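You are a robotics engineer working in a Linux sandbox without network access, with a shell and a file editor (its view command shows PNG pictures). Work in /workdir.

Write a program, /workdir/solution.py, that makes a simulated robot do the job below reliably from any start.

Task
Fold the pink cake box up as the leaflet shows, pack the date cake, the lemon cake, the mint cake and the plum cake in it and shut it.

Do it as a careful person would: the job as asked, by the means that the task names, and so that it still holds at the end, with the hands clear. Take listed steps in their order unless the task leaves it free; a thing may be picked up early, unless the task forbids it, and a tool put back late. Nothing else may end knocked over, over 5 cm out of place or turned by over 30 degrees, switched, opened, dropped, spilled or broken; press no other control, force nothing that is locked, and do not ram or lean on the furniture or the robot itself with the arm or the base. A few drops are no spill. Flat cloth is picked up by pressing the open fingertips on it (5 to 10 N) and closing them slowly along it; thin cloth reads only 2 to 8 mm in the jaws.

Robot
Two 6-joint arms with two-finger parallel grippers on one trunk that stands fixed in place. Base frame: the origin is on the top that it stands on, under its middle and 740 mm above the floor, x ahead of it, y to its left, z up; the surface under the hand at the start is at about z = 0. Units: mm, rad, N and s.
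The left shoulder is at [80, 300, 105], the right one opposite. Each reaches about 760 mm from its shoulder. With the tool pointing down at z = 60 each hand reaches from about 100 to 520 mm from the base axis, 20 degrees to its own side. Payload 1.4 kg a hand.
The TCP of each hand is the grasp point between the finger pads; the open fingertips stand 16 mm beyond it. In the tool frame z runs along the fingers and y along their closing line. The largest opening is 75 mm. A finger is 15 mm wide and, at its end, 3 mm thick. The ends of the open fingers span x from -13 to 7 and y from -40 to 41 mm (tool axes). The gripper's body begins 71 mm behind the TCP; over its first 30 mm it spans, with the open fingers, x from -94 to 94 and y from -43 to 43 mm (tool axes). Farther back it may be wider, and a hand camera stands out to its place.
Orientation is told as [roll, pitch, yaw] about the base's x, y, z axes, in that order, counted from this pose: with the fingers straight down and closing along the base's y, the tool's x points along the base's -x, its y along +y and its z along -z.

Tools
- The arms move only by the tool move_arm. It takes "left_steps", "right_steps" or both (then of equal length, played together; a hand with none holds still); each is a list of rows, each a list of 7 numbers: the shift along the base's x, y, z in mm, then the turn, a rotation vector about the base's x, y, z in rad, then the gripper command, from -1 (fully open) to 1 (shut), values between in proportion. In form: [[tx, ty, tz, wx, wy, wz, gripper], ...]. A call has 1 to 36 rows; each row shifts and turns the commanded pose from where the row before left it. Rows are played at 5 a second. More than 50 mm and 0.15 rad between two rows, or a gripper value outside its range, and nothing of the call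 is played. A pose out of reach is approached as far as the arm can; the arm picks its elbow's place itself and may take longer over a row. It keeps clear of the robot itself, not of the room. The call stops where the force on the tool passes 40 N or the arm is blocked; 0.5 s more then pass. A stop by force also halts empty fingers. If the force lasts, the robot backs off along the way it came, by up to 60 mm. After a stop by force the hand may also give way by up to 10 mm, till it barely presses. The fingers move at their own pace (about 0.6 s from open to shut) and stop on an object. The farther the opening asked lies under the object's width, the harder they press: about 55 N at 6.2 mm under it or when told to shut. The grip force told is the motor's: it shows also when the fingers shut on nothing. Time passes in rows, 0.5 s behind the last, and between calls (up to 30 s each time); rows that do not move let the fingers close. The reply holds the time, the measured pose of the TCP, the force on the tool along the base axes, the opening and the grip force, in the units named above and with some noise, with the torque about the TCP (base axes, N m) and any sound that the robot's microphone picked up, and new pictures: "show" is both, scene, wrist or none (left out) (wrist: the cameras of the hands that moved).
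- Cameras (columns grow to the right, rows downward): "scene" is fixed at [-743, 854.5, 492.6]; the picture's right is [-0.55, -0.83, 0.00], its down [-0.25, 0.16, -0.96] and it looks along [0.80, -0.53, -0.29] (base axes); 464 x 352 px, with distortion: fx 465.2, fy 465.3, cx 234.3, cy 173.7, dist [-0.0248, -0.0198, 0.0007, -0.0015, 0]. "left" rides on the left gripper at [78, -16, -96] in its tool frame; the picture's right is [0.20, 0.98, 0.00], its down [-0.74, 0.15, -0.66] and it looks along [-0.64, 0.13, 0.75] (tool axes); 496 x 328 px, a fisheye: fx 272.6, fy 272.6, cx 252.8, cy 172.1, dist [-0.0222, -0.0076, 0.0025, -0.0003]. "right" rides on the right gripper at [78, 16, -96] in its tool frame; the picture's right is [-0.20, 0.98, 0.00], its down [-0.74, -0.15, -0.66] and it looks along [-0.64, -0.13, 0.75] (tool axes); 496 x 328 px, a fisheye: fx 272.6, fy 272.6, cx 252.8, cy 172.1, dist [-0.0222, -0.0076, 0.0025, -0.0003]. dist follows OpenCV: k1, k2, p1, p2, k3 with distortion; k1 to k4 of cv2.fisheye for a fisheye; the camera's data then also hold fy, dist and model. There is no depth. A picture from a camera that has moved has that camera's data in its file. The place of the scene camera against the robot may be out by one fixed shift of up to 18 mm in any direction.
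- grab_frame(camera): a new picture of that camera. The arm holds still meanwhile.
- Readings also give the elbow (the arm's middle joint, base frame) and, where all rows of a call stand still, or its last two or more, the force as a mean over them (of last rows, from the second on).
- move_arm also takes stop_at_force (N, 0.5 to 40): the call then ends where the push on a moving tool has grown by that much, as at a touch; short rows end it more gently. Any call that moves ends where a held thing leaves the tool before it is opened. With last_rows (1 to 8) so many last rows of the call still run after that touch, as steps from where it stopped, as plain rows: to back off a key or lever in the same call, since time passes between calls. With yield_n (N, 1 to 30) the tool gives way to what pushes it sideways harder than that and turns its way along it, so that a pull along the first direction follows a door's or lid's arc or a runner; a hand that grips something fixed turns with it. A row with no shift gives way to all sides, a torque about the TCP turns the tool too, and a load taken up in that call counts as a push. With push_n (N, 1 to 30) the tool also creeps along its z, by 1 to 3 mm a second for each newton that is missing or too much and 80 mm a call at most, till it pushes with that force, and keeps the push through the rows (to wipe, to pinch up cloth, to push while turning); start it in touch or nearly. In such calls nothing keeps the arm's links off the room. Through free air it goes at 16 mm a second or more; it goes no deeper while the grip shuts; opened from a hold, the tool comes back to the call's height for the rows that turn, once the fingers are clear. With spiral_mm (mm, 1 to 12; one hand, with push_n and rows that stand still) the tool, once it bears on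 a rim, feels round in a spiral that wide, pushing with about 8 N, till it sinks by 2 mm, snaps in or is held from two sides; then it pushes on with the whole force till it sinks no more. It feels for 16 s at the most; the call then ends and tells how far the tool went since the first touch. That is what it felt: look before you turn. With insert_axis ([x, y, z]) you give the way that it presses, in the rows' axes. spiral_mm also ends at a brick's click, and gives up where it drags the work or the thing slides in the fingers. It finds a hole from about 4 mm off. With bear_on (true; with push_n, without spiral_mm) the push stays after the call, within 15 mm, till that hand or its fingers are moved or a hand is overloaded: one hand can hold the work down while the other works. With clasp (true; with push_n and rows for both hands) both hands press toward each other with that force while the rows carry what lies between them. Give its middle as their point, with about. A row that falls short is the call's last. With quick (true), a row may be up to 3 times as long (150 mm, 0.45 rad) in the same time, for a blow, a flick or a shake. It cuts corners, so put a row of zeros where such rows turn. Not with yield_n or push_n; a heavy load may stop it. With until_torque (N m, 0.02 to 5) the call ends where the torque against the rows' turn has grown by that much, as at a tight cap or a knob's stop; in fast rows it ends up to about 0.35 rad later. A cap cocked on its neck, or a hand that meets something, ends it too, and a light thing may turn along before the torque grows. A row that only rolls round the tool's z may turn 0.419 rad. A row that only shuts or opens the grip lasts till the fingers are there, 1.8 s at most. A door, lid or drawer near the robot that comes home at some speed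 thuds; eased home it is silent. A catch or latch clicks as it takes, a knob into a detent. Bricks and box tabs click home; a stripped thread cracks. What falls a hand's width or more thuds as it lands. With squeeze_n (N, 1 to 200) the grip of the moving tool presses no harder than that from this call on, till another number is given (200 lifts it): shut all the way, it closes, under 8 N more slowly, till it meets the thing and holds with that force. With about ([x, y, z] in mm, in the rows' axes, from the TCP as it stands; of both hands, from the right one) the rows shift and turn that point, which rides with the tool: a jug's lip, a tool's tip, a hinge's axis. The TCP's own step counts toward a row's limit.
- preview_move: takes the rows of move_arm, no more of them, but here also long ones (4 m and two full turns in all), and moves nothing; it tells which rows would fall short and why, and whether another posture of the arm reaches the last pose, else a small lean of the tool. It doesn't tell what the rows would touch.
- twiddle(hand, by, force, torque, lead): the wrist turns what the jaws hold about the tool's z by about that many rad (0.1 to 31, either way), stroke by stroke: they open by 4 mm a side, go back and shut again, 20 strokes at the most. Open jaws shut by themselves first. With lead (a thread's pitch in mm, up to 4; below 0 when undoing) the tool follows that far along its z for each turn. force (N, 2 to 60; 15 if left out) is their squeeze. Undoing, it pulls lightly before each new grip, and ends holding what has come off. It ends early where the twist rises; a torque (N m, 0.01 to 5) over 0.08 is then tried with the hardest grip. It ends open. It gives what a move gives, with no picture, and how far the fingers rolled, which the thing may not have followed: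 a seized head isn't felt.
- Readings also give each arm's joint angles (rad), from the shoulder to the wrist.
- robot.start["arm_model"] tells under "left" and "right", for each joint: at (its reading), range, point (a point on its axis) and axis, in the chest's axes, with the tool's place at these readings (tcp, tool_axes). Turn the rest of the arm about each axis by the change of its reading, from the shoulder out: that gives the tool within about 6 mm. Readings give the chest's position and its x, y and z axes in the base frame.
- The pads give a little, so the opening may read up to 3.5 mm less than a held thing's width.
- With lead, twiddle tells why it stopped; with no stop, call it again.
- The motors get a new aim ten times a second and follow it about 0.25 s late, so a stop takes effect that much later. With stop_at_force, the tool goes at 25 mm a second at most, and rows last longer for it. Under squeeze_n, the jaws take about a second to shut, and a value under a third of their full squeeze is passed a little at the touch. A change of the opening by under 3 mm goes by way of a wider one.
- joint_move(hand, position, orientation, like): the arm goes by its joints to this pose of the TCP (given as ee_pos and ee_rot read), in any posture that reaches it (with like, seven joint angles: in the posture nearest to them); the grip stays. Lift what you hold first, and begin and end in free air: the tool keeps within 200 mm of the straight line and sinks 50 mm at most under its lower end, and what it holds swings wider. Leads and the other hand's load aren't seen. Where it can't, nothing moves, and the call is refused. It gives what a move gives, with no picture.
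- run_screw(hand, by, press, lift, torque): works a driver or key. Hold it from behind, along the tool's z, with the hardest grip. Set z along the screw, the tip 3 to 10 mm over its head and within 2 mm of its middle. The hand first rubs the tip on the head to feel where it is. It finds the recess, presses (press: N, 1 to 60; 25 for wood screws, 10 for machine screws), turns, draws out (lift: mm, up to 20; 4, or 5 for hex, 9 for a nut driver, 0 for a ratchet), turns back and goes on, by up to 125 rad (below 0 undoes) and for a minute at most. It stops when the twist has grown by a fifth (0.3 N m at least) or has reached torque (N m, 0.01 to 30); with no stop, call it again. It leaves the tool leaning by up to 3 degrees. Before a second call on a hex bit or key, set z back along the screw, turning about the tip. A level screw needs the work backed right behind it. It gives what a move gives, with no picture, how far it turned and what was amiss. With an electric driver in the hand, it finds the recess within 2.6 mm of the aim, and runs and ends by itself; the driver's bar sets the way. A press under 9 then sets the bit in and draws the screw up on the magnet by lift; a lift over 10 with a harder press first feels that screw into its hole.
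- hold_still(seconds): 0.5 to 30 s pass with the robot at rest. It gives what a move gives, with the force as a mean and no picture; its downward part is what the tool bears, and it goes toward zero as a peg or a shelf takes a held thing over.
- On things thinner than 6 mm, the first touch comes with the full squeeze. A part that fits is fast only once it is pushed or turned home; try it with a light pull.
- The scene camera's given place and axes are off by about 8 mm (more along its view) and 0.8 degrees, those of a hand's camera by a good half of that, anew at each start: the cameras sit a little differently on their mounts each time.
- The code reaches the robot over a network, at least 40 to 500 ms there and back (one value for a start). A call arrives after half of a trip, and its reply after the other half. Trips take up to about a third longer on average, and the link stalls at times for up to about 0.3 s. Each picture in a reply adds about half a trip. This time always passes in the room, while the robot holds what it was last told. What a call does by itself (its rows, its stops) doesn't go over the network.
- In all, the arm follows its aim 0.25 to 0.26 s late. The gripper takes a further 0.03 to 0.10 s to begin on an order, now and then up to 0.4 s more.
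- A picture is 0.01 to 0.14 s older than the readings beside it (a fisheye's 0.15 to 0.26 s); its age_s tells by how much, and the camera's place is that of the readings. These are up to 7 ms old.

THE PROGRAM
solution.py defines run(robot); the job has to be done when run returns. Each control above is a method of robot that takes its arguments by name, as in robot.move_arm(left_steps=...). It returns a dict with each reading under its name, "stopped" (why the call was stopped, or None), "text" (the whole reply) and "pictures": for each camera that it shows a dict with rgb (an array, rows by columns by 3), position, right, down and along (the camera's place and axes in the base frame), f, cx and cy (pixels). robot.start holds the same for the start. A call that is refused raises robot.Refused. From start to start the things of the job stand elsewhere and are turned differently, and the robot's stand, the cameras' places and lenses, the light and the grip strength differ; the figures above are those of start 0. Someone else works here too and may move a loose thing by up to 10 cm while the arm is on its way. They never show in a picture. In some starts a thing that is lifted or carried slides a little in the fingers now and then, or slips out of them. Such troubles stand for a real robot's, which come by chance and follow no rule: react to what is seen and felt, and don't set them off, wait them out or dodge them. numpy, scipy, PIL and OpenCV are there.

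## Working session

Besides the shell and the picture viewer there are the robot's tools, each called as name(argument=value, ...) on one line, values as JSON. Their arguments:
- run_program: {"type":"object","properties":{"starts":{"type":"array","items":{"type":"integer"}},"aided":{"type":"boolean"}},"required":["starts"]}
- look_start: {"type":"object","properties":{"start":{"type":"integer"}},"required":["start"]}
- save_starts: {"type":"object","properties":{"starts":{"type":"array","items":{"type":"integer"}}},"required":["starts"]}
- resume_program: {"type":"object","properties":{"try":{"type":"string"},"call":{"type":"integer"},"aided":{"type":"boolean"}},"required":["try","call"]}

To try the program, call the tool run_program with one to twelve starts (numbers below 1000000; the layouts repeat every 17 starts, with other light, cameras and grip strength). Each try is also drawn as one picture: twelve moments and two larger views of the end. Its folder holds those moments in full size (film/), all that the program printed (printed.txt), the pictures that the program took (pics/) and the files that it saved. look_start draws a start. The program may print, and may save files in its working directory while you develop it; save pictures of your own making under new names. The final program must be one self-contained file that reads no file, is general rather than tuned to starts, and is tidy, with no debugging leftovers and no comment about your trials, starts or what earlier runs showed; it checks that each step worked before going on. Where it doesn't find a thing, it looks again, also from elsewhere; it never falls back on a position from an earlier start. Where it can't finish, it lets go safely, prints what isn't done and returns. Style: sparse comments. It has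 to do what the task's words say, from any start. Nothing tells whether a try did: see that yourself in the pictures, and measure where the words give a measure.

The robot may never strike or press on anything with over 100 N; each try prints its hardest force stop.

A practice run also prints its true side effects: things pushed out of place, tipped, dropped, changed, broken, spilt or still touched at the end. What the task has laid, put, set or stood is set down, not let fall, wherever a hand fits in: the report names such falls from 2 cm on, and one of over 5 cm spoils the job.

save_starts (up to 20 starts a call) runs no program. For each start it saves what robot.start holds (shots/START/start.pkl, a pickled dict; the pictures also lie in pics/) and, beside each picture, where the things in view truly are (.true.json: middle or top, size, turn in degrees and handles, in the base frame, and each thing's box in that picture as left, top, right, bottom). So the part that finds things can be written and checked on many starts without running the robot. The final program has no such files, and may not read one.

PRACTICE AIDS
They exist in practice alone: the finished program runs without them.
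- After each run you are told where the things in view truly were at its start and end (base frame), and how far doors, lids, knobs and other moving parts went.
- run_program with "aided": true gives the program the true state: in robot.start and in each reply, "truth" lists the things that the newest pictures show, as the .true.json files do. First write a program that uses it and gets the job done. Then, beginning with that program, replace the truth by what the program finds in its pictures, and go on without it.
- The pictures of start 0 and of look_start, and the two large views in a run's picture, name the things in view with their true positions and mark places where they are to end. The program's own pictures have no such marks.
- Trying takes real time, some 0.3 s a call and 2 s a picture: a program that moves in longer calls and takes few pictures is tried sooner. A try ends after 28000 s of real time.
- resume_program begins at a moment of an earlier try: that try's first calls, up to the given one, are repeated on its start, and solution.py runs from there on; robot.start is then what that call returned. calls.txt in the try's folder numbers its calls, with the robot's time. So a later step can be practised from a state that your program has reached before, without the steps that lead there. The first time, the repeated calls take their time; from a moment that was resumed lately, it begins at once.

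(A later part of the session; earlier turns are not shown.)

```bash
cd /workdir && cat src/dev.py src/t1.py src/t2.py src/t3.py; cat src/hands.py
```

```text
import pickle, glob, os, traceback
np.set_printoptions(precision=1, suppress=True, linewidth=170)
PARTS = {'right side': 'side+', 'left side': 'side-', 'right front ear': 'fear+', 'left front ear': 'fear-', 'right back ear': 'bear+', 'left back ear': 'bear-', 'front wall': 'front', 'wall top': 'top', 'inner wall': 'inner', 'back wall': 'back', 'lid': 'lid', 'right lid wing': 'wing+', 'left lid wing': 'wing-', 'lid flap': 'tuck'}

def xyh(B): return '(%.0f,%.0f,%.0f)' % (B[0, 3], B[1, 3], heading(B) / DEG)

class Spy:
    """wraps the robot: logs calls, keeps the truth"""
    def __init__(s, robot):
        s.robot = robot; s.start = robot.start
        if s.start.get('time', 1) > 0: s.start = dict(s.start if 'left_ee_pos' in s.start else robot.hold_still(seconds=0.5), pictures=pickle.load(open('/workdir/shots/1/start.pkl', 'rb'))['pictures'], truth=[])
        s.extra = int('left_ee_pos' not in robot.start); s.Refused = robot.Refused
        s.quiet = False; s.n = 0; s.log = []; s.known = {}; s.things = {}; s.B = None; s.marks = {}
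        s.see(s.start)
    def __getattr__(s, name):
        def call(**kw):
            r = getattr(s.robot, name)(**kw); s.n += 1
            s.log.append(dict(r, n=s.n, call=name, kw=kw))
            extra = [l for l in r['text'].split('\n') if not l.startswith(('right_', 'left_', 'chest', 'time', 'left joints', 'right joints', 'stops so far')) and 'picture' not in l.lower() and not l.startswith(('truth', 'truly'))]
            if extra and name != 'grab_frame': print('   #%d' % s.n, *[e.replace('; the commanded pose is now the measured one', '')[:200] for e in extra][:3])
            if r.get('pictures'): s.see(r)
            return r
        return call
    def see(s, r):
        o = []; s.fresh = set()
        for t in r.get('truth', []):
            s.things[t['name']] = t
            if t['name'] == 'pink cake box':
                B = flat(*t['centre'][:2], (t['yaw'] - 90) * DEG)
                if s.B is None or xyh(B) != xyh(s.B) or t.get('tilt'): o.insert(0, f"box {xyh(B)}" + (f" tilt {t['tilt']}" if t.get('tilt') else ''))
                s.B = B
            elif 'now' in t:
                k = PARTS.get(t['name'][14:], t['name'])
                if abs(t['now'] - s.known.get(k, 0)) > 0.9: o.append(f"{k}:{t['now']:.0f}")
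                s.known[k] = t['now']; s.fresh.add(k)
        if o and not s.quiet: print('   #%d truth' % s.n, ', '.join(o))

class Dev(Job):
    def __init__(s, robot):
        s.spy = Spy(robot)
        Job.__init__(s, s.spy)
        s.L, s.R = s.arms['left'], s.arms['right']
        globals()['D'] = s
    known = property(lambda s: s.spy.known)
    def peek(s, *cams):
        for c in cams: s.spy.grab_frame(camera=getattr(c, 'side', c))
    def snap(s, arm):
        s.spy.quiet = True; sight = Job.snap(s, arm); s.spy.quiet = False
        sight.entry = s.spy.log[-1]
        sight.entry['keep'] = dict(tag='', side=arm.side, q=sight.q, seat=arm.seat, mount=arm.mount, range=sight.range, view=sight.view.__dict__, offsets=s.belief.offsets(arm.side), things=dict(s.spy.things), known=dict(s.known), B=s.spy.B)
        return sight
    names = (); limit = 2000
    def see(s, arm, *names):
        s.names = names
        try: return Job.see(s, arm, *names)
        finally: s.names = ()
    def report(s, sight, share):
        b = s.belief; a = s.angles; names = s.names; T = s.spy.B
        if T is None: return print('   #%d see %s %.2f h%.1f' % (s.spy.n, sight.side[0], share, b.haze(sight, names)), xyh(s.B), *['%s %.0f~%.0f' % (k, a[k], b.doubt(k)) for k in names])
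        D = inv(T) @ s.B
        print('   #%d see %s %.2f h%.1f' % (s.spy.n, sight.side[0], share, b.haze(sight, names)), xyh(T), 'd(%.0f,%.0f,%.1f)' % (*D[:2, 3], heading(D) / DEG),
              *['%s %.0f(%+.0f~%.0f)' % (k, s.known.get(k, 0), a[k] - s.known.get(k, 0), b.doubt(k)) + '?' * (k not in s.spy.fresh) for k in NAMES[1:] if k in names or k in s.spy.fresh and abs(a[k] - s.known[k]) > 7])
    def arrange(s, task):
        t = time.process_time(); plan = Job.arrange(s, task); s.note('  plan ' + traceback.extract_stack()[-3].name + ' %.0fs' % (time.process_time() - t), plan); return plan
    def achieve(s, step, name):
        def logged(s, name):
            s.mark(s.spy.n)
            if s.L.reply['time'] > s.limit or s.rounds > 6: raise RuntimeError('dev limit')
            try: done = step(s, name)
            except Trouble as e: print('  TROUBLE #%d' % s.spy.n, str(e)[:90], [f.name for f in traceback.extract_tb(e.__traceback__)][1:]); raise
            print('DONE' if done else ' again', step.__name__, name, '#%d' % s.spy.n, 't%.0f cpu%.0f' % (s.L.reply['time'], time.process_time()), {k: round(v) for k, v in (s.known or s.angles).items() if abs(v) > 1.5 and not (k in TRAY and abs(v - 90) < 4)} if done else ''); return done
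        Job.achieve(s, logged, name)
    def insist(s, arm, way, **o):
        Job.insist(s, arm, way, **o)
        parts = {'front': ('front', 'top', 'inner', 'fear+', 'fear-'), 'lid': ('back', 'lid', 'tuck')}.get(s.steps[0][2])
        if parts and s.spy.B is not None:
            s.spy.quiet = True; s.peek(arm); s.spy.quiet = False
            print('   #%d ins' % s.spy.n, xyh(s.spy.B), *['%s %.0f' % (k, s.known.get(k, 0)) + '?' * (k not in s.spy.fresh) for k in parts], 'miss', (s.B[:3, :3].T @ arm.miss).round(), 'F', (s.B[:3, :3].T @ arm.force).round(), 'o%.0f' % arm.opening)
    def recover(s, name):
        try: Job.recover(s, name)
        except Trouble as e: print('  TROUBLE in recover #%d' % s.spy.n, str(e)[:90]); raise
    def note_cake(s, name, C, *a):
        t = s.spy.things.get(name + ' cake'); Job.note_cake(s, name, C, *a)
        print('   #%d cake' % s.spy.n, name, xyh(C), 'z%.0f' % C[2, 3], 'in' + xyh(s.packed[name]) if name in s.packed else '', *(['true', vec(*t['centre']) - 11 * Z, t['yaw'], t.get('tilt') or ''] if t else []))
    def carry(s, name, side, place, pick, drop):
        print('  carry', name, side, xyh(inv(s.B) @ place), 'tilt %.0f' % (np.arccos(-pick[2, 2]) / DEG)); Job.carry(s, name, side, place, pick, drop)
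    def reach_for(s, arm, name, way):
        if way.style: print('  shove', name, 'r%.0f' % norm((s.cakes[name][:3, 3] - FOOT[arm.side])[:2]), way.style)
        return Job.reach_for(s, arm, name, way)
    def note(s, tag, plan):
        print(tag, xyh(plan.B), plan.side, *['z%s x%s' % (v[:3, 2], v[:3, 0]) if isinstance(v, np.ndarray) and v.ndim == 2 else '%.0f' % v if isinstance(v, float) else v for v in (plan.way.style if isinstance(plan.way.style, tuple) else [plan.way.style])], round(plan.score), '' if plan.hold is None else 'hold %s' % apply(inv(plan.B) @ plan.hold, TIP)[:2].round())
    def mark(s, tag):
        own = {k: v for k, v in s.__dict__.items() if k not in ('robot', 'spy', 'arms', 'L', 'R', 'holding', 'belief', 'steps')}
        s.spy.marks[tag] = pickle.dumps(dict(n=s.spy.n, known=dict(s.known), things=dict(s.spy.things), B=s.spy.B, holding=s.holding and s.holding.side, belief=s.belief.__dict__, own=dict(own, room={k: v for k, v in s.room.__dict__.items() if k != 'belief'}), left=len(s.steps),
                                arms={h: {k: v for k, v in a.__dict__.items() if k not in ('robot', 'other', 'belief', 'view', 'rest')} for h, a in s.arms.items()}))
    def resume(s, run, tag):
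        m = pickle.loads(pickle.load(open(f'/workdir/runs/{run}/marks.pkl', 'rb'))[tag])
        s.spy.n, s.spy.known, s.spy.things, s.spy.B = m['n'] + s.spy.extra, m['known'], m['things'], m['B']
        s.belief.__dict__.update(m['belief']); s.steps = s.steps[-m['left']:]
        for h, a in s.arms.items(): a.__dict__.update(m['arms'][h])
        s.__dict__.update(m['own']); s.room = Room.__new__(Room); s.room.__dict__.update(m['own']['room'], belief=s.belief); s.holding = m['holding'] and s.arms[m['holding']]
    def rep(s, arm, H, tag=''):
        w = arm.at; p = apply(inv(H), arm.tip(w['finger']))
        print('   #%d' % s.spy.n, tag, 'tip', p, 'err', p - apply(inv(H), w['p']), 'F', (H[:3, :3].T @ arm.force).round(), 'o', arm.opening, 'g', arm.reply[arm.side + '_grip_force'])
    def stepwise(s, arm, way, H, cuts=None, cams=None):
        cuts = range(1, len(way.points)) if cuts is None else cuts
        for i, j in zip([0, *cuts], [*cuts, None]):
            s.insist(arm, way[i:j].placed(H))
            s.rep(arm, H); s.peek(*(cams or [arm]))

_update, _stir = Belief.update, Belief.stir
def _logged_update(b, sight):
    prior = pickle.dumps(b.__dict__); share = _update(b, sight)
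    if b is D.belief and hasattr(sight, 'entry'):
        sight.entry['keep'].update(prior=prior, post=pickle.dumps(b.__dict__), share=share, names=D.names); D.report(sight, share)
    return share
def _logged_stir(b, shift, B=None, creases=0.0):
    if B is not None and shift: print('  slide', xyh(b.box(b.x)[0]), '->', xyh(B))
    _stir(b, shift, B, creases)
Belief.update, Belief.stir = _logged_update, _logged_stir

def run(robot):
    d = Dev(robot)
    try: main(d)
    except Exception: print('END', traceback.format_exc()[-700:])
    finally:
        pickle.dump(d.spy.log, open('log.pkl', 'wb')); pickle.dump(d.spy.marks, open('marks.pkl', 'wb')); print(' ' * 3000)

def main(d):
    d.survey()
    print('survey', xyh(d.room.leaflet), xyh(d.room.board), [(t['centre'][:2], t['yaw']) for k, t in d.spy.things.items() if k in ('cake box leaflet', 'cake board')])
    d.work()
    print('END all done')

def hook_way(side, board, hand, overlap=15, past=14, press=3, length=70, slant=18):
    out = unit((board[:3, 3] - FOOT[side]) * (1, 1, 0)); aside = hand * np.cross(Z, out)
    corner = max(apply(board * [[1], [1], [0], [1]], BOARD * CORNERS), key=lambda c: c @ (aside - 0.2 * out))
    out = unit((corner - FOOT[side]) * (1, 1, 0)); aside = hand * np.cross(Z, out)
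    edge = max(ring(4) @ board[:3, :3].T, key=lambda e: e @ (out - aside))
    spot = corner + min(overlap / abs(edge @ aside), 30) * edge
    tip = spot + past * out + 5 * aside + 5 * Z
    for tilt in range(35, 70, 2):
        T = pointing(side, tip, tilt, 0, 90)
        if T[:3, 0] @ aside > 0: T = pointing(side, tip, tilt, 0, -90)
        if inverse(side, pose(25 * Z) @ T)[1] > 0.06: break
    pull = -np.cos(slant * DEG) * out - np.sin(slant * DEG) * aside
    print('  hook', hand, 'r%.0f' % norm((tip - FOOT[side])[:2]), 'tilt', tilt, 'edge %.0f' % (np.arccos(edge @ out) / DEG), apply(inv(board), spot))
    if inverse(side, pose(25 * Z) @ T)[1] < 0: return
    end = tip + length * pull
    return Way(T[:3, :3]).to(tip + 45 * Z - 12 * out).to(tip + 15 * Z).to(tip, -press * Z, speed=5).to(force=pull - press * Z).to(end, 2 * pull - press * Z, speed=4).to().to(end + 8 * out + 50 * Z, speed=15)

def board_now(d, tag):
    d.peek(d.L); t = d.spy.things['cake board']; d.room.board = flat(*t['centre'][:2], t['yaw'] * DEG)
    print('EXP', tag, xyh(d.room.board), [round(norm((vec(*d.spy.things[n + ' cake']['centre']) - FOOT['left'])[:2])) for n in FLAVOURS])
    for n in FLAVOURS: t = d.spy.things[n + ' cake']; d.room.cakes[n] = pose(9 * Z) @ flat(*t['centre'][:2], t['yaw'] * DEG)
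    return d.room.board

def stroke(d, way, tag):
    if way is None: return
    try:
        d.approach(d.L, way); d.L.follow(way[:3]); d.rep(d.L, np.eye(4), 'down'); d.L.follow(way[3:-2]); d.rep(d.L, np.eye(4), 'end'); d.L.follow(way[-2:])
    except Trouble as e: print('EXP', e); d.retreat(d.L, 0)
    board_now(d, tag)

def push_back(d, home):
    B = d.room.board; gaps = apply(home, BOARD * CORNERS) - apply(B, BOARD * CORNERS)
    offers = []
    for n in ring(4):
        for s in -65, -30, 0, 30, 65:
            p = 85 * n + s * np.cross(Z, n); a, b = apply(B, p), apply(home, p); N = B[:3, :3] @ n
            if norm((b - FOOT['left'])[:2]) < 690: offers.append(((a - b) @ N, a + 16 * N, b + 4 * N))
    _, a, b = max(offers, key=lambda o: o[0])
    for tilt in range(25, 70, 2):
        T = pointing('left', b, tilt, 0, 0)
        if inverse('left', pose(25 * Z) @ T)[1] > 0.08: break
    return Way(T[:3, :3]).to(a + 55 * Z).to(a + 15 * Z).to(a + 2 * Z, -1 * Z, speed=5).to(b + 2 * Z, 2 * unit(b - a) - Z).to(b + 2 * Z + 10 * unit(a - b)).to(b + 55 * Z + 15 * unit(a - b), speed=15)

def main(d):
    d.survey()
    if norm((d.room.board[:3, 3] - FOOT['left'])[:2]) > 695 and d.room.board[1, 3] > 0:
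        d.look_at(d.L, d.room.board[:3, 3]); home = board_now(d, 'start')
        for kw in dict(), dict(press=1.5), dict(overlap=9, past=8, press=2):
            for hand in 1, -1: stroke(d, hook_way('left', d.room.board, hand, length=55, **kw), (hand, kw))
            for _ in range(2): stroke(d, push_back(d, home), 'back')
        return
    d.work()
    print('END all done')

def true_cakes(d):
    T = d.spy.things
    return {n: pose((T[n + ' cake']['centre'][2] - 11) * Z) @ flat(*T[n + ' cake']['centre'][:2], T[n + ' cake']['yaw'] * DEG) for n in ('date', 'lemon', 'mint', 'plum')}

def main(d):
    d.resume(98, 'tuck')
    d.sweep('tuck', 165, (15,))
    d.sweep('wing+', 150, (5,))
    d.sweep('wing-', 145, (30, 30))
    d.mark('flaps')
    arm, style = d.begin(tilt_task(d.angles))
    there, back = tilt_way(*style)
    B = d.B
    d.insist(arm, there.placed(B), squeeze_n=200)
    d.robot.hold_still(seconds=5)
    d.insist(arm, back.placed(B))
    d.after(arm, 10, back=(25, 12), lid=(0, 5))
    arm, style = d.begin(raise_task(d.angles))
    there, back = push_way(d.angles, 120, *style)
    B = d.B
    arm.follow(there.placed(B))
    d.robot.hold_still(seconds=8)
    arm.follow(back.placed(B))
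    d.after(arm, 10, back=(45, 12), lid=(12, 12))
    d.mark('back')
    d.let_go()
    for _ in range(9):
        cakes = true_cakes(d)
        print(*[n + xyh(inv(d.spy.B) @ c) for n, c in cakes.items()])
        left = [n for n in cakes if np.abs(apply(inv(d.B), cakes[n][:3, 3])).max() > 70]
        if not left: break
        n = min(left, key=lambda n: min(norm(cakes[n][:3, 3] - f) for f in FOOT.values()))
        others = [c for k, c in cakes.items() if k != n]
        slots = d.B @ SLOTS; slots = slots[from_cakes(slots[:, :3, 3], others) > 20]
        p = plan_carry(d.room, cakes[n], slots, others)
        if not p:
            sp = free_spots(d.room, others)
            p = plan_carry(d.room, cakes[n], sp, others, -np.abs(norm(sp[:, :3, 3] - FOOT['left']) - 400) / 10)
        if p:
            print(n, p[0], xyh(p[1]), np.arccos(-p[2][2, 2]) / DEG)
            d.carry(*p); d.after(d.arms[p[0]])
        else:
            p = plan_pull(d.room, cakes[n], others); d.note('pull', p)
            arm = d.arms[p.side]; d.approach(arm, p.way); arm.follow(p.way); d.peek(arm)
    d.mark('packed')


class Hands:
    """Both arms at the table: getting about, holding the box down and sliding it to where a task can be done."""

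    def __init__(self, robot):
        self.robot, self.rng = robot, np.random.default_rng(0)
        self.belief = Belief({side: inverse(side, read_pose(robot.start, side), RECKONED)[0] for side in SIGN})
        self.arms = {side: Arm(robot, side, self.belief) for side in SIGN}
        for side, arm in self.arms.items():
            arm.other = self.arms[OTHER[side]]
        self.room = self.holding = None
        self.setbacks = 0

    @property
    def B(self):
        return self.belief.box(self.belief.x)[0]

    @property
    def angles(self):
        return self.belief.box(self.belief.x)[1]

    def sight(self, arm, q, view=None):
        balls = np.vstack([np.c_[spheres(arm.other.side, arm.other.q, arm.other.opening), RADII], STAND_BALLS])
        balls[:, :3] = apply(inv(forward(arm.side, q + self.belief.offsets(arm.side))[0] @ arm.seat), balls[:, :3])
        return Sight(view or arm.view, arm.side, q, arm.seat, arm.opening, balls)

    def snap(self, arm):
        time.sleep(0.5)
        arm.view = View(self.robot.grab_frame(camera=arm.side)['pictures'][arm.side])
        return self.sight(arm, arm.bent(arm.view.T @ inv(arm.mount)))

    def outlooks(self, arm, target, heights=(65, 190)):
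        """Free postures in which the hand's camera sees the target past the fingers, the nearest first."""
        spots = self.rng.uniform((-280, -280, heights[0]), (280, 280, heights[1]), (150, 40, 3)) + target * (1, 1, 0)
        T = np.concatenate([pointing(arm.side, p, *self.rng.uniform((-20, -30, -105), (45, 30, 105))) for p in spots])
        q, reach = inverse(arm.side, T)
        C = T @ arm.seat
        u, v = arm.view.pixels(dot(np.swapaxes(C[:, :3, :3], 1, 2), (target - C[:, :3, 3])[:, None])).T
        q = q[(reach > 0.1) & (np.abs(u / arm.view.w - 0.5) < 0.3) & (np.abs(v / arm.view.h - 0.25) < 0.13)]
        q = q[self.clearance(arm.side, q, arm.opening) > 25]
        return q[np.argsort(norm((q - arm.q) * JOINT_SWEEP))]

    def look_at(self, arm, target):
        """Brings a camera over a point, with no panel in between."""
        q = self.outlooks(arm, target)[:150]
        if not len(q):
            raise Trouble(f'the {arm.side} hand finds no place to look from')
        rays = (forward(arm.side, q)[0] @ arm.seat)[:, :3, 3] - target
        line = apply(inv(self.B), target + np.linspace(0.1, 1, 25)[:, None, None] * rays)
        hidden = from_panels(line, self.angles, raised_panels(self.angles)).min(0) < 12
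        cost = 500 * hidden + 2 * norm(rays[:, :2]) + norm(rays) + norm((q - arm.q) * JOINT_SWEEP) / 3
        self.travel(arm, q[cost.argmin()], WIDE)

    def see(self, arm, *names):
        """Looks until the box's place and the named creases are known; returns whether the hand had to move for it."""
        for attempt in range(6):
            sight = self.snap(arm)
            if self.belief.update(sight) < FOUND:
                self.belief.stir(min(6 * 2.5 ** attempt, 40), creases=3 * attempt)
                if attempt:
                    places = seeds(self.B[:3, 3], 140, 20, heading(self.B) / DEG + np.arange(-36, 37, 12))
                    self.belief.suspect(locate('box', [sight], self.belief, places, (15, 15, 0, 0.1))[0])
            elif self.belief.haze(sight, names) < 1 + attempt / 3:
                self.belief.suspects.clear()
                return attempt > 0
            name = max(names, key=self.belief.doubt, default='base')
            postures = self.outlooks(arm, apply(self.B @ panel_frames(self.angles)[name], vec(*np.mean(PANELS[name][3], 0), 0)))[:30]
            if len(postures):
                cost = [self.belief.promise(self.sight(arm, q - self.belief.offsets(arm.side)), names) for q in postures]
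                self.travel(arm, postures[np.argmin(cost + norm((postures - arm.q) * JOINT_SWEEP) / 1500)], arm.at['opening'])
        raise Trouble('the box is not seen plainly')

    def gaps(self, side, q, opening, avoid=None):
        P, other = spheres(side, q, opening), self.arms[OTHER[side]]
        P[..., :FINGERS, 2] -= 10 * self.arms[side].laden
        avoid = spheres(other.side, other.q, other.opening)[None] if avoid is None else avoid
        box = (from_panels(apply(inv(self.B), P), self.angles, raised_panels(self.angles)) - RADII).min(-1)
        tucked = norm((P[..., :-10, :] - FOOT[side])[..., :2]).min(-1) - 20
        return np.stack([*self.room.gaps(P), np.minimum(box + 5, 99), tucked, *(between_arms(P, a) for a in avoid)], -1)

    def clearance(self, side, q, opening, avoid=None):
        return self.gaps(side, q, opening, avoid).min(-1)

    def travel(self, arm, goal, opening):
        def gaps(q):
            return np.concatenate([self.gaps(arm.side, q, max(opening, arm.opening)), *(norm((q - bar) * JOINT_SWEEP)[..., None] / 6 for bar in barred)], -1)

        barred = []
        for attempt in range(5):
            route, lack = find_route(gaps, arm.q, goal, self.rng)
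            try:
                if lack < 6 + 3 * attempt:
                    return arm.swing(route[1:], opening)
            except Barred:
                arm.regain()
                if norm((goal - arm.q) * JOINT_SWEEP) < 30:
                    return
                barred.append(arm.q)
                with suppress(Barred):
                    arm.swing([route[from_segment(arm.q, route[:-1], route[1:]).argmin()]], opening)
        raise Trouble(f'the {arm.side} arm finds no free route')

    def approach(self, arm, way):
        w = way.points[0]
        q = inverse(arm.side, tool_pose(w))[0]
        if norm((q - arm.q) * JOINT_SWEEP) > 20:
            self.travel(arm, q, 0 if w['shut'] else w['opening'])

    def park(self, arm, avoid=None):
        spots = [FOOT[arm.side] + (r * np.cos(az), r * np.sin(az), z) for az in np.arange(-2.2, 2.3, 0.2) for r in (170, 240, 330) for z in (-15, 30)]
        q, reach = inverse(arm.side, np.concatenate([pointing(arm.side, np.array(spots), 10, 0, roll) for roll in (0, 80, -80)]))
        q = q[reach > 0.05]
        worth = 20 * np.minimum(self.clearance(arm.side, q, arm.opening, avoid), 45) - norm((q - arm.q) * JOINT_SWEEP)
        self.travel(arm, q[worth.argmax()], arm.at['opening'])

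    def clear_for(self, side, way):
        """Takes the other arm out of the way."""
        arm = self.arms[OTHER[side]]
        q = np.vstack([inverse(side, way.keys().poses())[0], self.arms[side].q])
        avoid = spheres(side, np.vstack([q, (q[0] + q[-1]) / 2]), WIDE)
        if min(between_arms(spheres(arm.side, arm.q, arm.opening), a) for a in avoid) < 40:
            self.park(arm, avoid)

    def retreat(self, arm, opening, height=63):
        """Takes the load off a hand and draws it up, slanting away from whatever is near."""
        tip, start = arm.tip(arm.at['finger']), Way(points=[arm.at])
        slants = [slant + more * Z for more in (0, 45) for slant in (0 * Z, *(20 * ring(8)), *(45 * ring(8)))]
        ways = [start[:].to(force=0.7 * arm.at['force'] * Z).to().to(opening=opening, shut=False).to(tip + slant + max(height - tip[2], 10) * Z, speed=30)[1:] for slant in slants]
        q, reach = inverse(arm.side, np.array([way.poses()[-1] for way in ways]))
        worth = np.minimum(np.minimum(self.clearance(arm.side, q, opening), 200 * reach), 25) - norm(np.array(slants)) / 5
        for k in np.argsort(-worth)[:4]:
            try:
                return arm.follow(ways[k])
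            except Trouble:
                ways = [way[-1:] for way in ways]

    def insist(self, arm, way, **options):
        """Follows a way to its end, although card that yields in the jaws counts as lost and stops both arms."""
        press = Way(points=[arm.other.at])
        for _ in range(8):
            try:
                return arm.follow(way, **options)
            except Slip:
                way = arm.rest
                if self.holding:
                    arm.other.follow(press)

    def let_go(self):
        if self.holding:
            arm, self.holding = self.holding, None
            self.retreat(arm, 0)

    def hold(self, arm, T, press):
        tip = apply(T, TIP)
        way = Way(T[:3, :3]).to(tip + 60 * Z).to(tip + 8 * Z).to(tip, -2 * Z).to(force=press * Z).to(force=self.B[:3, :3] @ press)
        self.clear_for(arm.side, way)
        self.approach(arm, way)
        self.holding = arm
        try:
            arm.follow(way)
        except Barred:
            if arm.force[2] > 0.8 * press[2]:
                raise

    def arrive(self, arm, way):
        """Goes to where a way in the box's frame begins and looks; returns whether the box still lies where it did."""
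        B = self.B
        self.approach(arm, way.placed(B))
        self.belief.stir(3)
        strayed = self.see(arm)
        if apart(B, self.B, 150) < 22:
            if strayed:
                self.approach(arm, way.placed(self.B))
            return True

    def arrange(self, task):
        """A plan for the task; the box is first slid to another place if it cannot be done where it lies."""
        self.let_go()
        for way in task.ways:
            way.cost += self.rng.uniform(0, 2 * min(self.setbacks, 4))
        for attempt in range(5):
            plan = plan_at(self.room, self.B, task)
            if plan.score >= 9 - 3 * attempt:
                return plan
            better = plan_elsewhere(self.room, self.B, task, self.rng, self.angles)
            if better.score > plan.score + 3:
                move = plan_slide(self.room, self.B, better.B, self.angles)
                arm = self.arms[move.side]
                self.clear_for(arm.side, move.way)
                way = move.way.placed(inv(self.B))
                if self.arrive(arm, way):
                    arm.follow(way.placed(self.B))
                    self.belief.stir(9, move.B, 2)
                    self.see(arm)
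            elif plan.way:
                return plan
        raise Stuck('no place was found where both hands reach the box')

    def begin(self, task):
        """Brings both hands into place for a task; returns the working arm and the style of its way."""
        for _ in range(4):
            plan = self.arrange(task)
            arm = self.arms[plan.side]
            if plan.hold is None:
                self.clear_for(plan.side, plan.way.placed(self.B))
            else:
                self.hold(arm.other, plan.hold, task.press)
            if self.arrive(arm, plan.way):
                return arm, plan.way.style
        raise Trouble('the box does not stay in place')
```

```bash
cd /workdir && cat src/ways.py
```

```text
SPRING, TORQUE = 2.6, 190.0
# name: width, middle along the crease, push on its edge (N)
FLAPS = {'side+': (48, 0, 14.5), 'side-': (48, 0, 14.5), 'front': (99, 0, 10), 'wing+': (38.5, -14, 14.5), 'wing-': (38.5, 14, 14.5), 'tuck': (40, 0, 14.5)}


def lean(t, flip, pitch=0):
    """In a crease's frame: the jaws close across the crease, the fingers point inward by t and toward the camera's side by pitch."""
    return rot(-t * DEG * X) @ rot(np.pi * flip * Z) @ rot(pitch * DEG * Y) @ DOWN


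def arc(a):
    return vec(0, np.cos(a * DEG), np.sin(a * DEG)), vec(0, -np.sin(a * DEG), np.cos(a * DEG))


def corner_drop(pitch):
    return 5.4 * abs(np.sin(pitch * DEG))


def half_tip(R, direction):
    return np.abs(direction @ R) @ (5.4, 2, 0)


EDGE_TURNS = [(lean(t, flip, pitch), cost + (t != -7) * 2) for t, flip in product((-7, -2, -13), (0, 1))
              for pitch, cost in ((0, 0), (-15, 0), (-30, 2), (12, 1), (25, 5))]


def nudge_way(w, R, push):
    """The shut fingers come down on the table beside a flat panel; then their overhanging flank presses on its edge."""
    low = half_tip(R, Z) * Z
    down = Way(R).to((0, w + 15, 70)).to((0, w + 15, 20)).to((w + 14) * Y + low, -2 * Z, speed=6)
    return down, down[-1:].to(w * Y + low, (0, -3, -2), speed=8).to((w + 3) * Y + low, (0, -push / 2, -2)).to(force=(0, -push, -2))[1:]


def pry_way(w, R, push):
    """Friction takes the edge up with the rising fingers until the push on it makes the crease give."""
    foot = vec(0, w + 3, half_tip(R, Z))
    if w > 60:
        way = Way(R).to(foot + 0.7 * w * Z, -push * Y, speed=3).to((0, 10, 0.75 * w), -3 * Y, speed=12).to(force=-3 * Y).to(force=-3 * Y)
    else:
        way = Way(R).to(foot + 0.4 * w * Z, -push * Y, speed=2.5).to(foot + 0.58 * w * Z, -push * Y, speed=1.5).to(force=-push * Y).to(force=-push * Y)
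    return way.to((0, w, 0.7 * w), speed=30).to((0, w + 15, 70))


def sweep_way(w, R, start, top):
    """The shut fingers wedge under a raised panel, push it past upright and press it down, stage by stage; then they let it rise."""
    def behind(a, strain):
        out, up = arc(max(a, 85))
        p = w * arc(a)[0] - (13 + max(70 - a, 0) / 8) * out - (1.5 + half_tip(R, up)) * up + 1.5 * Z
        return np.maximum(p, (0, -w, 2 + half_tip(R, Z))), min(SPRING * strain, TORQUE) * w / 48 / (w - 13) * up

    first = behind(start, 0)[0] + 14 * Y
    stages, back = [Way(R).to(first * Y + (w + 20) * Z).to(first, speed=20), Way(R), Way(R)], Way(R)
    for way, low, high in zip(stages, (start, 100, 50 + top / 2), (100, 50 + top / 2, top)):
        for a in np.linspace(low, high, int((high - low) / 14) + 2)[1:]:
            way.to(*behind(a, a - start), speed=10)
    for strain in 45, 30, 15, 0:
        back.to(*behind(top - 64 + strain, strain), speed=15)
    return stages, back.to((0, 24, w + 25), speed=30)


def spots_on(name, inset=16, step=24):
    corners = np.array(PANELS[name][3])
    low, high = corners.min(0) + inset, corners.max(0) - inset
    xs, ys = (np.linspace(a, b, int((b - a) / step) + 1) for a, b in zip(low, high))
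    return np.array([(x, y, CARD) for x in xs for y in ys])


def flap_spots(name, asides):
    spots = np.array([(aside, -inward, CARD) for aside in asides for inward in (25, 45, 65, 85, 105)])
    return apply(crease(name, FLAPS[name][1]), spots), np.abs(spots[:, 0]) / 15


def pry_task(name, angles):
    w, middle, push = FLAPS[name]
    H = crease(name, middle)
    ways = [joined(*nudge_way(w, R, share * push), pry_way(w, R, share * push)).placed(H).offered((R, share * push), cost + 30 * (1 - share))
            for R, cost in EDGE_TURNS for share in (1, 0.85)]
    spots, costs = flap_spots(name, [0])
    return Task(clear_ways(ways, angles, carried(name)), [dict(angles, **{name: 45})], spots, push * (0.45 * H[:3, 1] - 1.3 * Z), costs)


def sweep_task(name, angles, top):
    w, middle, _ = FLAPS[name]
    H = crease(name, middle)
    ways = []
    for t, pitch, roll in product((15, 30), (0, 20, -20), (0, 90, 180)):
        R = rot(-t * DEG * X) @ rot(pitch * DEG * Y) @ rot(roll * DEG * Z) @ DOWN
        ways.append(joined(*sweep_way(w, R, angles[name], top)[0]).placed(H).offered(R, abs(pitch) / 10 + (roll != 90) * (45 - t) / 10))
    spots, costs = flap_spots(name, range(-50, 51, 25))
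    return Task(clear_ways(ways, angles, carried(name)), [dict(angles, **{name: a}) for a in (45, 90, top)], spots, 2 * H[:3, 1] - 14 * Z, costs)


def clear_ways(ways, angles, touched):
    """Those ways that keep the hand off the raised panels that it is not to touch."""
    names, kept = [name for name in raised_panels(angles) if name not in touched], []
    for way in ways:
        gap = (from_panels(hand_spheres(way.poses(), way.openings()), angles, names) - RADII[:-10]).min()
        if gap > -2:
            kept.append(way.offered(way.style, way.cost + max(8 - gap, 0)))
    return kept


def ear_way(name, flip, start, top):
    """The jaws take an ear from above and turn it, which leaves its side upright; then they lead it back and let go."""
    def turn(way, first, last, upright=86):
        for a in np.linspace(first, last, int(abs(last - first) / 14) + 2):
            T = panel_frames({name: a, PANELS[name][0]: upright})[name] @ grip
            way.to(T[:3, 3], R=T[:3, :3], speed=10)
        return way

    (x, y), out = PANELS[name][1:3]
    grip = pose((x + 38 * out[0], np.sign(y) * 110, CARD / 2), frame(-np.sign(y) * Y, (1 - 2 * flip) * Z))
    there = turn(Way(None, 3).to(shut=True), start, top + 3)[1:]
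    back = turn(there[-1:], top, max(top - 60, top / 2), 89)[1:]
    first = there.points[0]
    way = Way(first['R'], 56).to(first['p'] + 55 * Z).to(first['p'], speed=15).to(opening=3).to(shut=True).to().to().to()
    return joined(way, there), back.to(opening=30, shut=False).to().to(back.last['p'] + 55 * Z, speed=20)


EAR_BEND = {'f': 150, 'b': 160}


def ear_task(name, angles):
    now, goal = angles[name], EAR_BEND[name[0]]
    styles = [(flip, now + ahead, top) for flip, ahead, top in product((0, 1), (0, 10 + 12 * (now > 30)), (goal, 125, 100, 75, 50)) if top > 2 * now + 40 or top == goal]
    ways = [joined(*ear_way(name, *style)).offered(style, (style[2] < goal) * (9 - style[2] / 30) + (style[1] - now) / 12) for style in styles]
    spots = np.vstack([spots_on(panel, 22, 30) for panel in ('base', 'lid', 'back', 'front', 'inner') if panel not in raised_panels(angles)])
    lever = norm(spots - vec(*PANELS[name][1], CARD))
    return Task(clear_ways(ways, angles, (name, 'side' + name[-1])), [angles, dict(angles, **{name: 140})], spots[lever > 100], -14 * Z)


def front_edge(front, bend):
    """The inner wall's edge in the front crease's frame."""
    return 1.5 * Z + 47.5 * arc(front)[0] + 7.5 * arc(front + min(bend, 95))[0] + 44 * arc(front + bend)[0]


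def crimp_way(flip, pitch, front, bend, depth=24):
    """The jaws draw the inner wall upright, take it and lead it outward or inward, to break whichever crease is still stiff."""
    def held(a, tilt, pull):
        p = front_edge(a, 90 + tilt - a) - depth * arc(90 + tilt)[0] + corner_drop(pitch) * Z
        return way.to(p, -pull * arc(a)[1] - 2 * max(pull, 0) * arc(a)[0], R=lean(-tilt, flip, pitch), speed=10)

    if bend > 15:
        states, taken, leads = [(front, b) for b in range(int(bend) + 15, 76, 15)], front, ((25, 4, -3), (50, 8, -3), (70, 10, -3), (70, 10, -3), (42, 4, 0))
    else:
        states, taken, leads = [(a, 14) for a in range(int(front) + 10, 65, 15)], 76, ((62, 3, 3), (48, 6, 4), *[(34, 8, 5)] * 3, (48, -6, 0))
    lowest = vec(0, 0, 4 + corner_drop(pitch))
    first = np.maximum(front_edge(front, bend) + 14 * Y - 18 * Z, lowest)
    way = Way(lean(0, flip, pitch), 62, 1 - 2 * flip).to(first + 50 * Z).to(first, speed=20)
    for state in states:
        way.to(np.maximum(front_edge(*state) - 20 * Z, lowest), -2 * Y, speed=12)
    held(taken, 0, -3).to(force=-2 * Y, opening=3).to(force=-2 * Y, shut=True).to().to()
    for lead in leads:
        held(*lead)
    return way.to().to(finger=0, opening=40, shut=False).to().to(way.last['p'] + 50 * Z, speed=25)


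def roll_way(flip, pitch, front, bend, depth=24):
    """The inner finger leads the inner wall over and presses it down on the ears."""
    def behind(front, bend):
        out, up = arc(max(front + bend, 85))
        return np.maximum(front_edge(front, bend) - depth * out - 2 * up + 3 * Y + low, (0, -99, 6))

    low = corner_drop(pitch) * Z
    first = behind(front, bend) + 16 * Y
    way = Way(lean(15, flip, pitch), 50, 2 * flip - 1).to(first + 45 * Z).to(first, speed=20)
    for a in np.linspace(front, 86, 4)[1:]:
        way.to(behind(a, bend + 0.3 * (a - front)), -2 * Y, speed=12)
    for y, z, pull, press, opening in (-25, 61, -2, 2, 56), (-24, 52, -1, 6, 52), (-16, 50, 2, 8, 37):
        way.to(vec(0, y, z) + low, (0, pull, -press), R=lean(22, flip, pitch), opening=opening, speed=6)
    return way


def fork_way(flip, pitch, inward=27):
    """The outer finger sets the front wall upright; then the half open jaws go down over both walls as far as the floor."""
    way = Way(lean(22, flip, pitch), inward + 3, 2 * flip - 1).to((0, -inward, 54), (0, -3, -3), speed=6).to(force=(0, -3, -3))
    way.to((0, -inward, 46), -12 * Z, R=lean(18, flip, pitch), opening=inward + 7).to((0, 1 - inward, 35), -11 * Z, R=lean(10, flip, pitch))
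    return way, way[-1:].to((0, -24, 8), -7 * Z, R=lean(0, flip, pitch), opening=27).to((0, -23, 6), -7 * Z)[1:]


def pinch_way(flip, pitch):
    """The jaws close the double wall; then, with a light grip, they stroke the tabs into their slots; then they press the ridge."""
    R, floor = lean(0, flip, pitch), vec(0, -4, 4 + corner_drop(pitch))
    close = Way(R, 27).to(floor + vec(0, -7, 11)).to().to(floor + 11 * Z, shut=True, opening=9, speed=4).to().to()
    stroke = close[-1:].to().to(floor, -14 * Z, speed=3).to(force=-14 * Z)
    leave = Way(R, 30).to(floor, -6 * Z).to(force=-3 * Z).to(floor + 75 * Z, speed=20)
    return close, stroke, leave


def seat_way(R, opening=0):
    top = vec(0, -5, 50)
    way = Way(R, opening).to(top + 35 * Z).to(top + 8 * Z).to(top, -4 * Z, speed=5)
    return way.to(force=-24 * Z).to(force=-24 * Z).to().to(top + 35 * Z, speed=20)


def seat_task(angles):
    turns = [(rot(t * DEG * X) @ rot(pitch * DEG * Y) @ rot(roll * DEG * Z) @ DOWN, (abs(t) + abs(pitch)) / 6) for t, pitch, roll in product((0, 12, -12), (0, 15, -15), (90, 270))]
    return Task([seat_way(R).placed(crease('front')).offered(R, cost) for R, cost in turns], [angles])


def front_task(make, angles, panels):
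    H = crease('front')
    ways = [make(flip, pitch).placed(H).offered((flip, pitch), abs(pitch + 10) / 10)
            for flip in (0, 1) for pitch in (0, 15, 30, -15, -30)]
    spots = np.vstack([spots_on(panel, 30, 25) for panel in panels])
    return Task(clear_ways(ways, angles, ('front', 'top', 'inner', 'fear+', 'fear-')), [angles, dict(angles, front=90, top=90, inner=0)],
                spots, 2 * X - 16 * Z, np.abs(spots[:, 1]) / 20 + np.clip(-spots[:, 0], 0, 90) / 15)


def wall_grip(name, along, t, flip, pitch):
    """The fingertips' pose when the jaws hold a raised wall from above."""
    return crease(name, along) @ pose((0, -4 * (name == 'front'), 25), lean(t, flip, pitch))


def tilt_way(grip, top):
    """The jaws take a wall and tilt the tray about the back wall's crease, which breaks it; then they set the tray down."""
    def turn(way, first, last):
        for a in np.linspace(first, last, 7):
            T = turn_about(vec(-86.5, 0, 1.5), -a * DEG * Y) @ grip
            way.to(T[:3, 3], R=rot(-min(a / 4, 3) * DEG * Y) @ T[:3, :3], speed=12)
        return way

    tip = grip[:3, 3]
    there = turn(Way(grip[:3, :3], 50).to(tip + 55 * Z).to(tip, speed=12).to(opening=12).to(shut=True).to().to().to(), 0, top)
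    return there, turn(there[-1:], top, 0).to().to(opening=50, shut=False).to().to(tip + 55 * Z, speed=20)


def tilt_task(angles):
    places = ('front', 0), ('side+', -35), ('side-', 35)
    styles = [(wall_grip(*place, 0, flip, pitch), top) for place, flip, pitch, top in product(places, (0, 1), (0, 20, -20), (62, 50))]
    ways = [joined(*tilt_way(*style)).offered(style, (62 - style[1]) / 3) for style in styles]
    return Task(ways, [angles])


def push_way(style, lid, first, last, force=0.0):
    """The shut fingers go along behind the lid while its angle and the back wall's together go from first to last.

    A lid that is bent already is pushed near its crease, so that its wings pass over the ears."""
    (bearing, tilts, roll), way = style, Way()
    contact = ((115, 160), (-268, -213)) if lid < 30 else ((150, 158), (-155, -213))
    for total in np.linspace(first, last, int(abs(last - first) / 10) + 2):
        F = panel_frames({'back': min(total - lid, 90), 'lid': max(total - 90, lid)})['lid']
        R = rot(bearing * DEG * Z) @ rot(-np.interp(total, (45, 160), tilts) * DEG * Y) @ rot(roll * DEG * Z) @ DOWN
        p = apply(F, vec(np.interp(total, *contact), np.interp(total, (40, 90), (-45, -15)) * np.sin(bearing * DEG), 0))
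        sunk = half_tip(R, F[:3, 2]) + 35 * max(0.1 - R[:, 2] @ F[:3, 2], 0)
        way.to(p - sunk * F[:3, 2], force * F[:3, 2], R=R, speed=15)
    return way


def reach_behind(style, angles, last):
    way = push_way(style, angles['lid'], angles['back'] + angles['lid'] - 6, last, 0.8)
    first = way.points[0]
    return joined(Way(first['R']).to(first['p'] - 60 * first['R'][:, 2]), way)


def raise_way(style, angles):
    back = push_way(style, angles['lid'], 120, 45)
    return reach_behind(style, angles, 120), back.to(back.last['p'] - 40 * back.last['R'][:, 2])


PUSHES = list(product((0, 30, -30, 55, -55, 80, -80), ((70, 45), (65, 20), (40, 15)), (0, 90, -90)))


def raise_task(angles):
    ways = [joined(*raise_way(style, angles)).offered(style, abs(style[0]) / 25) for style in PUSHES]
    spots = spots_on('base', 30, 22)
    return Task(ways, [angles, dict(angles, back=60), dict(angles, back=90), dict(angles, back=90, lid=30)], spots[spots[:, 0] < 50], -12 * Z)


def guide_way(style, lid=68, tuck=75, pinch=114):
    """The jaws go over the lid's edge, pinch its flap inward and take it down behind the front wall; then they let go and leave."""
    def across(way, lid, tuck, shift=(0, 0, 0), slack=0, **changes):
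        F = panel_frames({'back': 90, 'lid': lid, 'tuck': tuck})
        upper, lower = apply(F['lid'], (inward - 297) * X), apply(F['tuck'], -325 * X)
        line = unit(upper - lower)
        R = crease('front')[:3, :3] @ lean(np.arcsin(line[2]) / DEG, flip, pitch)
        p = lower + corner_drop(pitch) * np.cross(Y, line) - 15 * R[1, 2] * Y + shift
        way.to(p, R=R, opening=min(norm(upper - lower) + slack, WIDE), **changes)

    inward, flip, pitch = style
    over, down, leave = (Way(finger=1 - 2 * flip) for _ in range(3))
    across(over, 70, 75, 78 * X, 4)
    across(over, lid, tuck, (45, 0, 28), 4)
    across(over, lid, tuck, (7, 0, 9), 4, speed=15)
    across(over, lid + 1.5, tuck, force=-1.5 * Z, speed=4)
    for angle in (tuck + pinch) / 2, pinch, pinch, pinch:
        across(over, lid + 2, angle, force=-1.5 * Z)
    across(down, 81, pinch - 4, force=-2 * Z, speed=6)
    for _ in range(2):
        across(leave, 81, pinch - 4, 3 * Z, 10)
    across(leave, 81, pinch - 4, (16, 0, 42), 10, speed=10)
    across(leave, 70, 75, 78 * X, 4, speed=25)
    return over, down, leave


def shut_task(angles):
    ways = [reach_behind(style, angles, 180).to(force=-8 * Z).offered(style, abs(style[0]) / 25) for style in PUSHES]
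    task = Task(ways, [angles, dict(angles, back=90)], vec(70, 0, 60)[None])
    for style in product((33, 25, 44), (0, 1), (-45, -30, -15, 0, 15, 28)):
        over, down, _ = guide_way(style)
        task.helpers.append(joined(over[:2], down).offered(style, abs(style[0] - 33) / 4 + abs(style[2] + 10) / 15))
    return task
```

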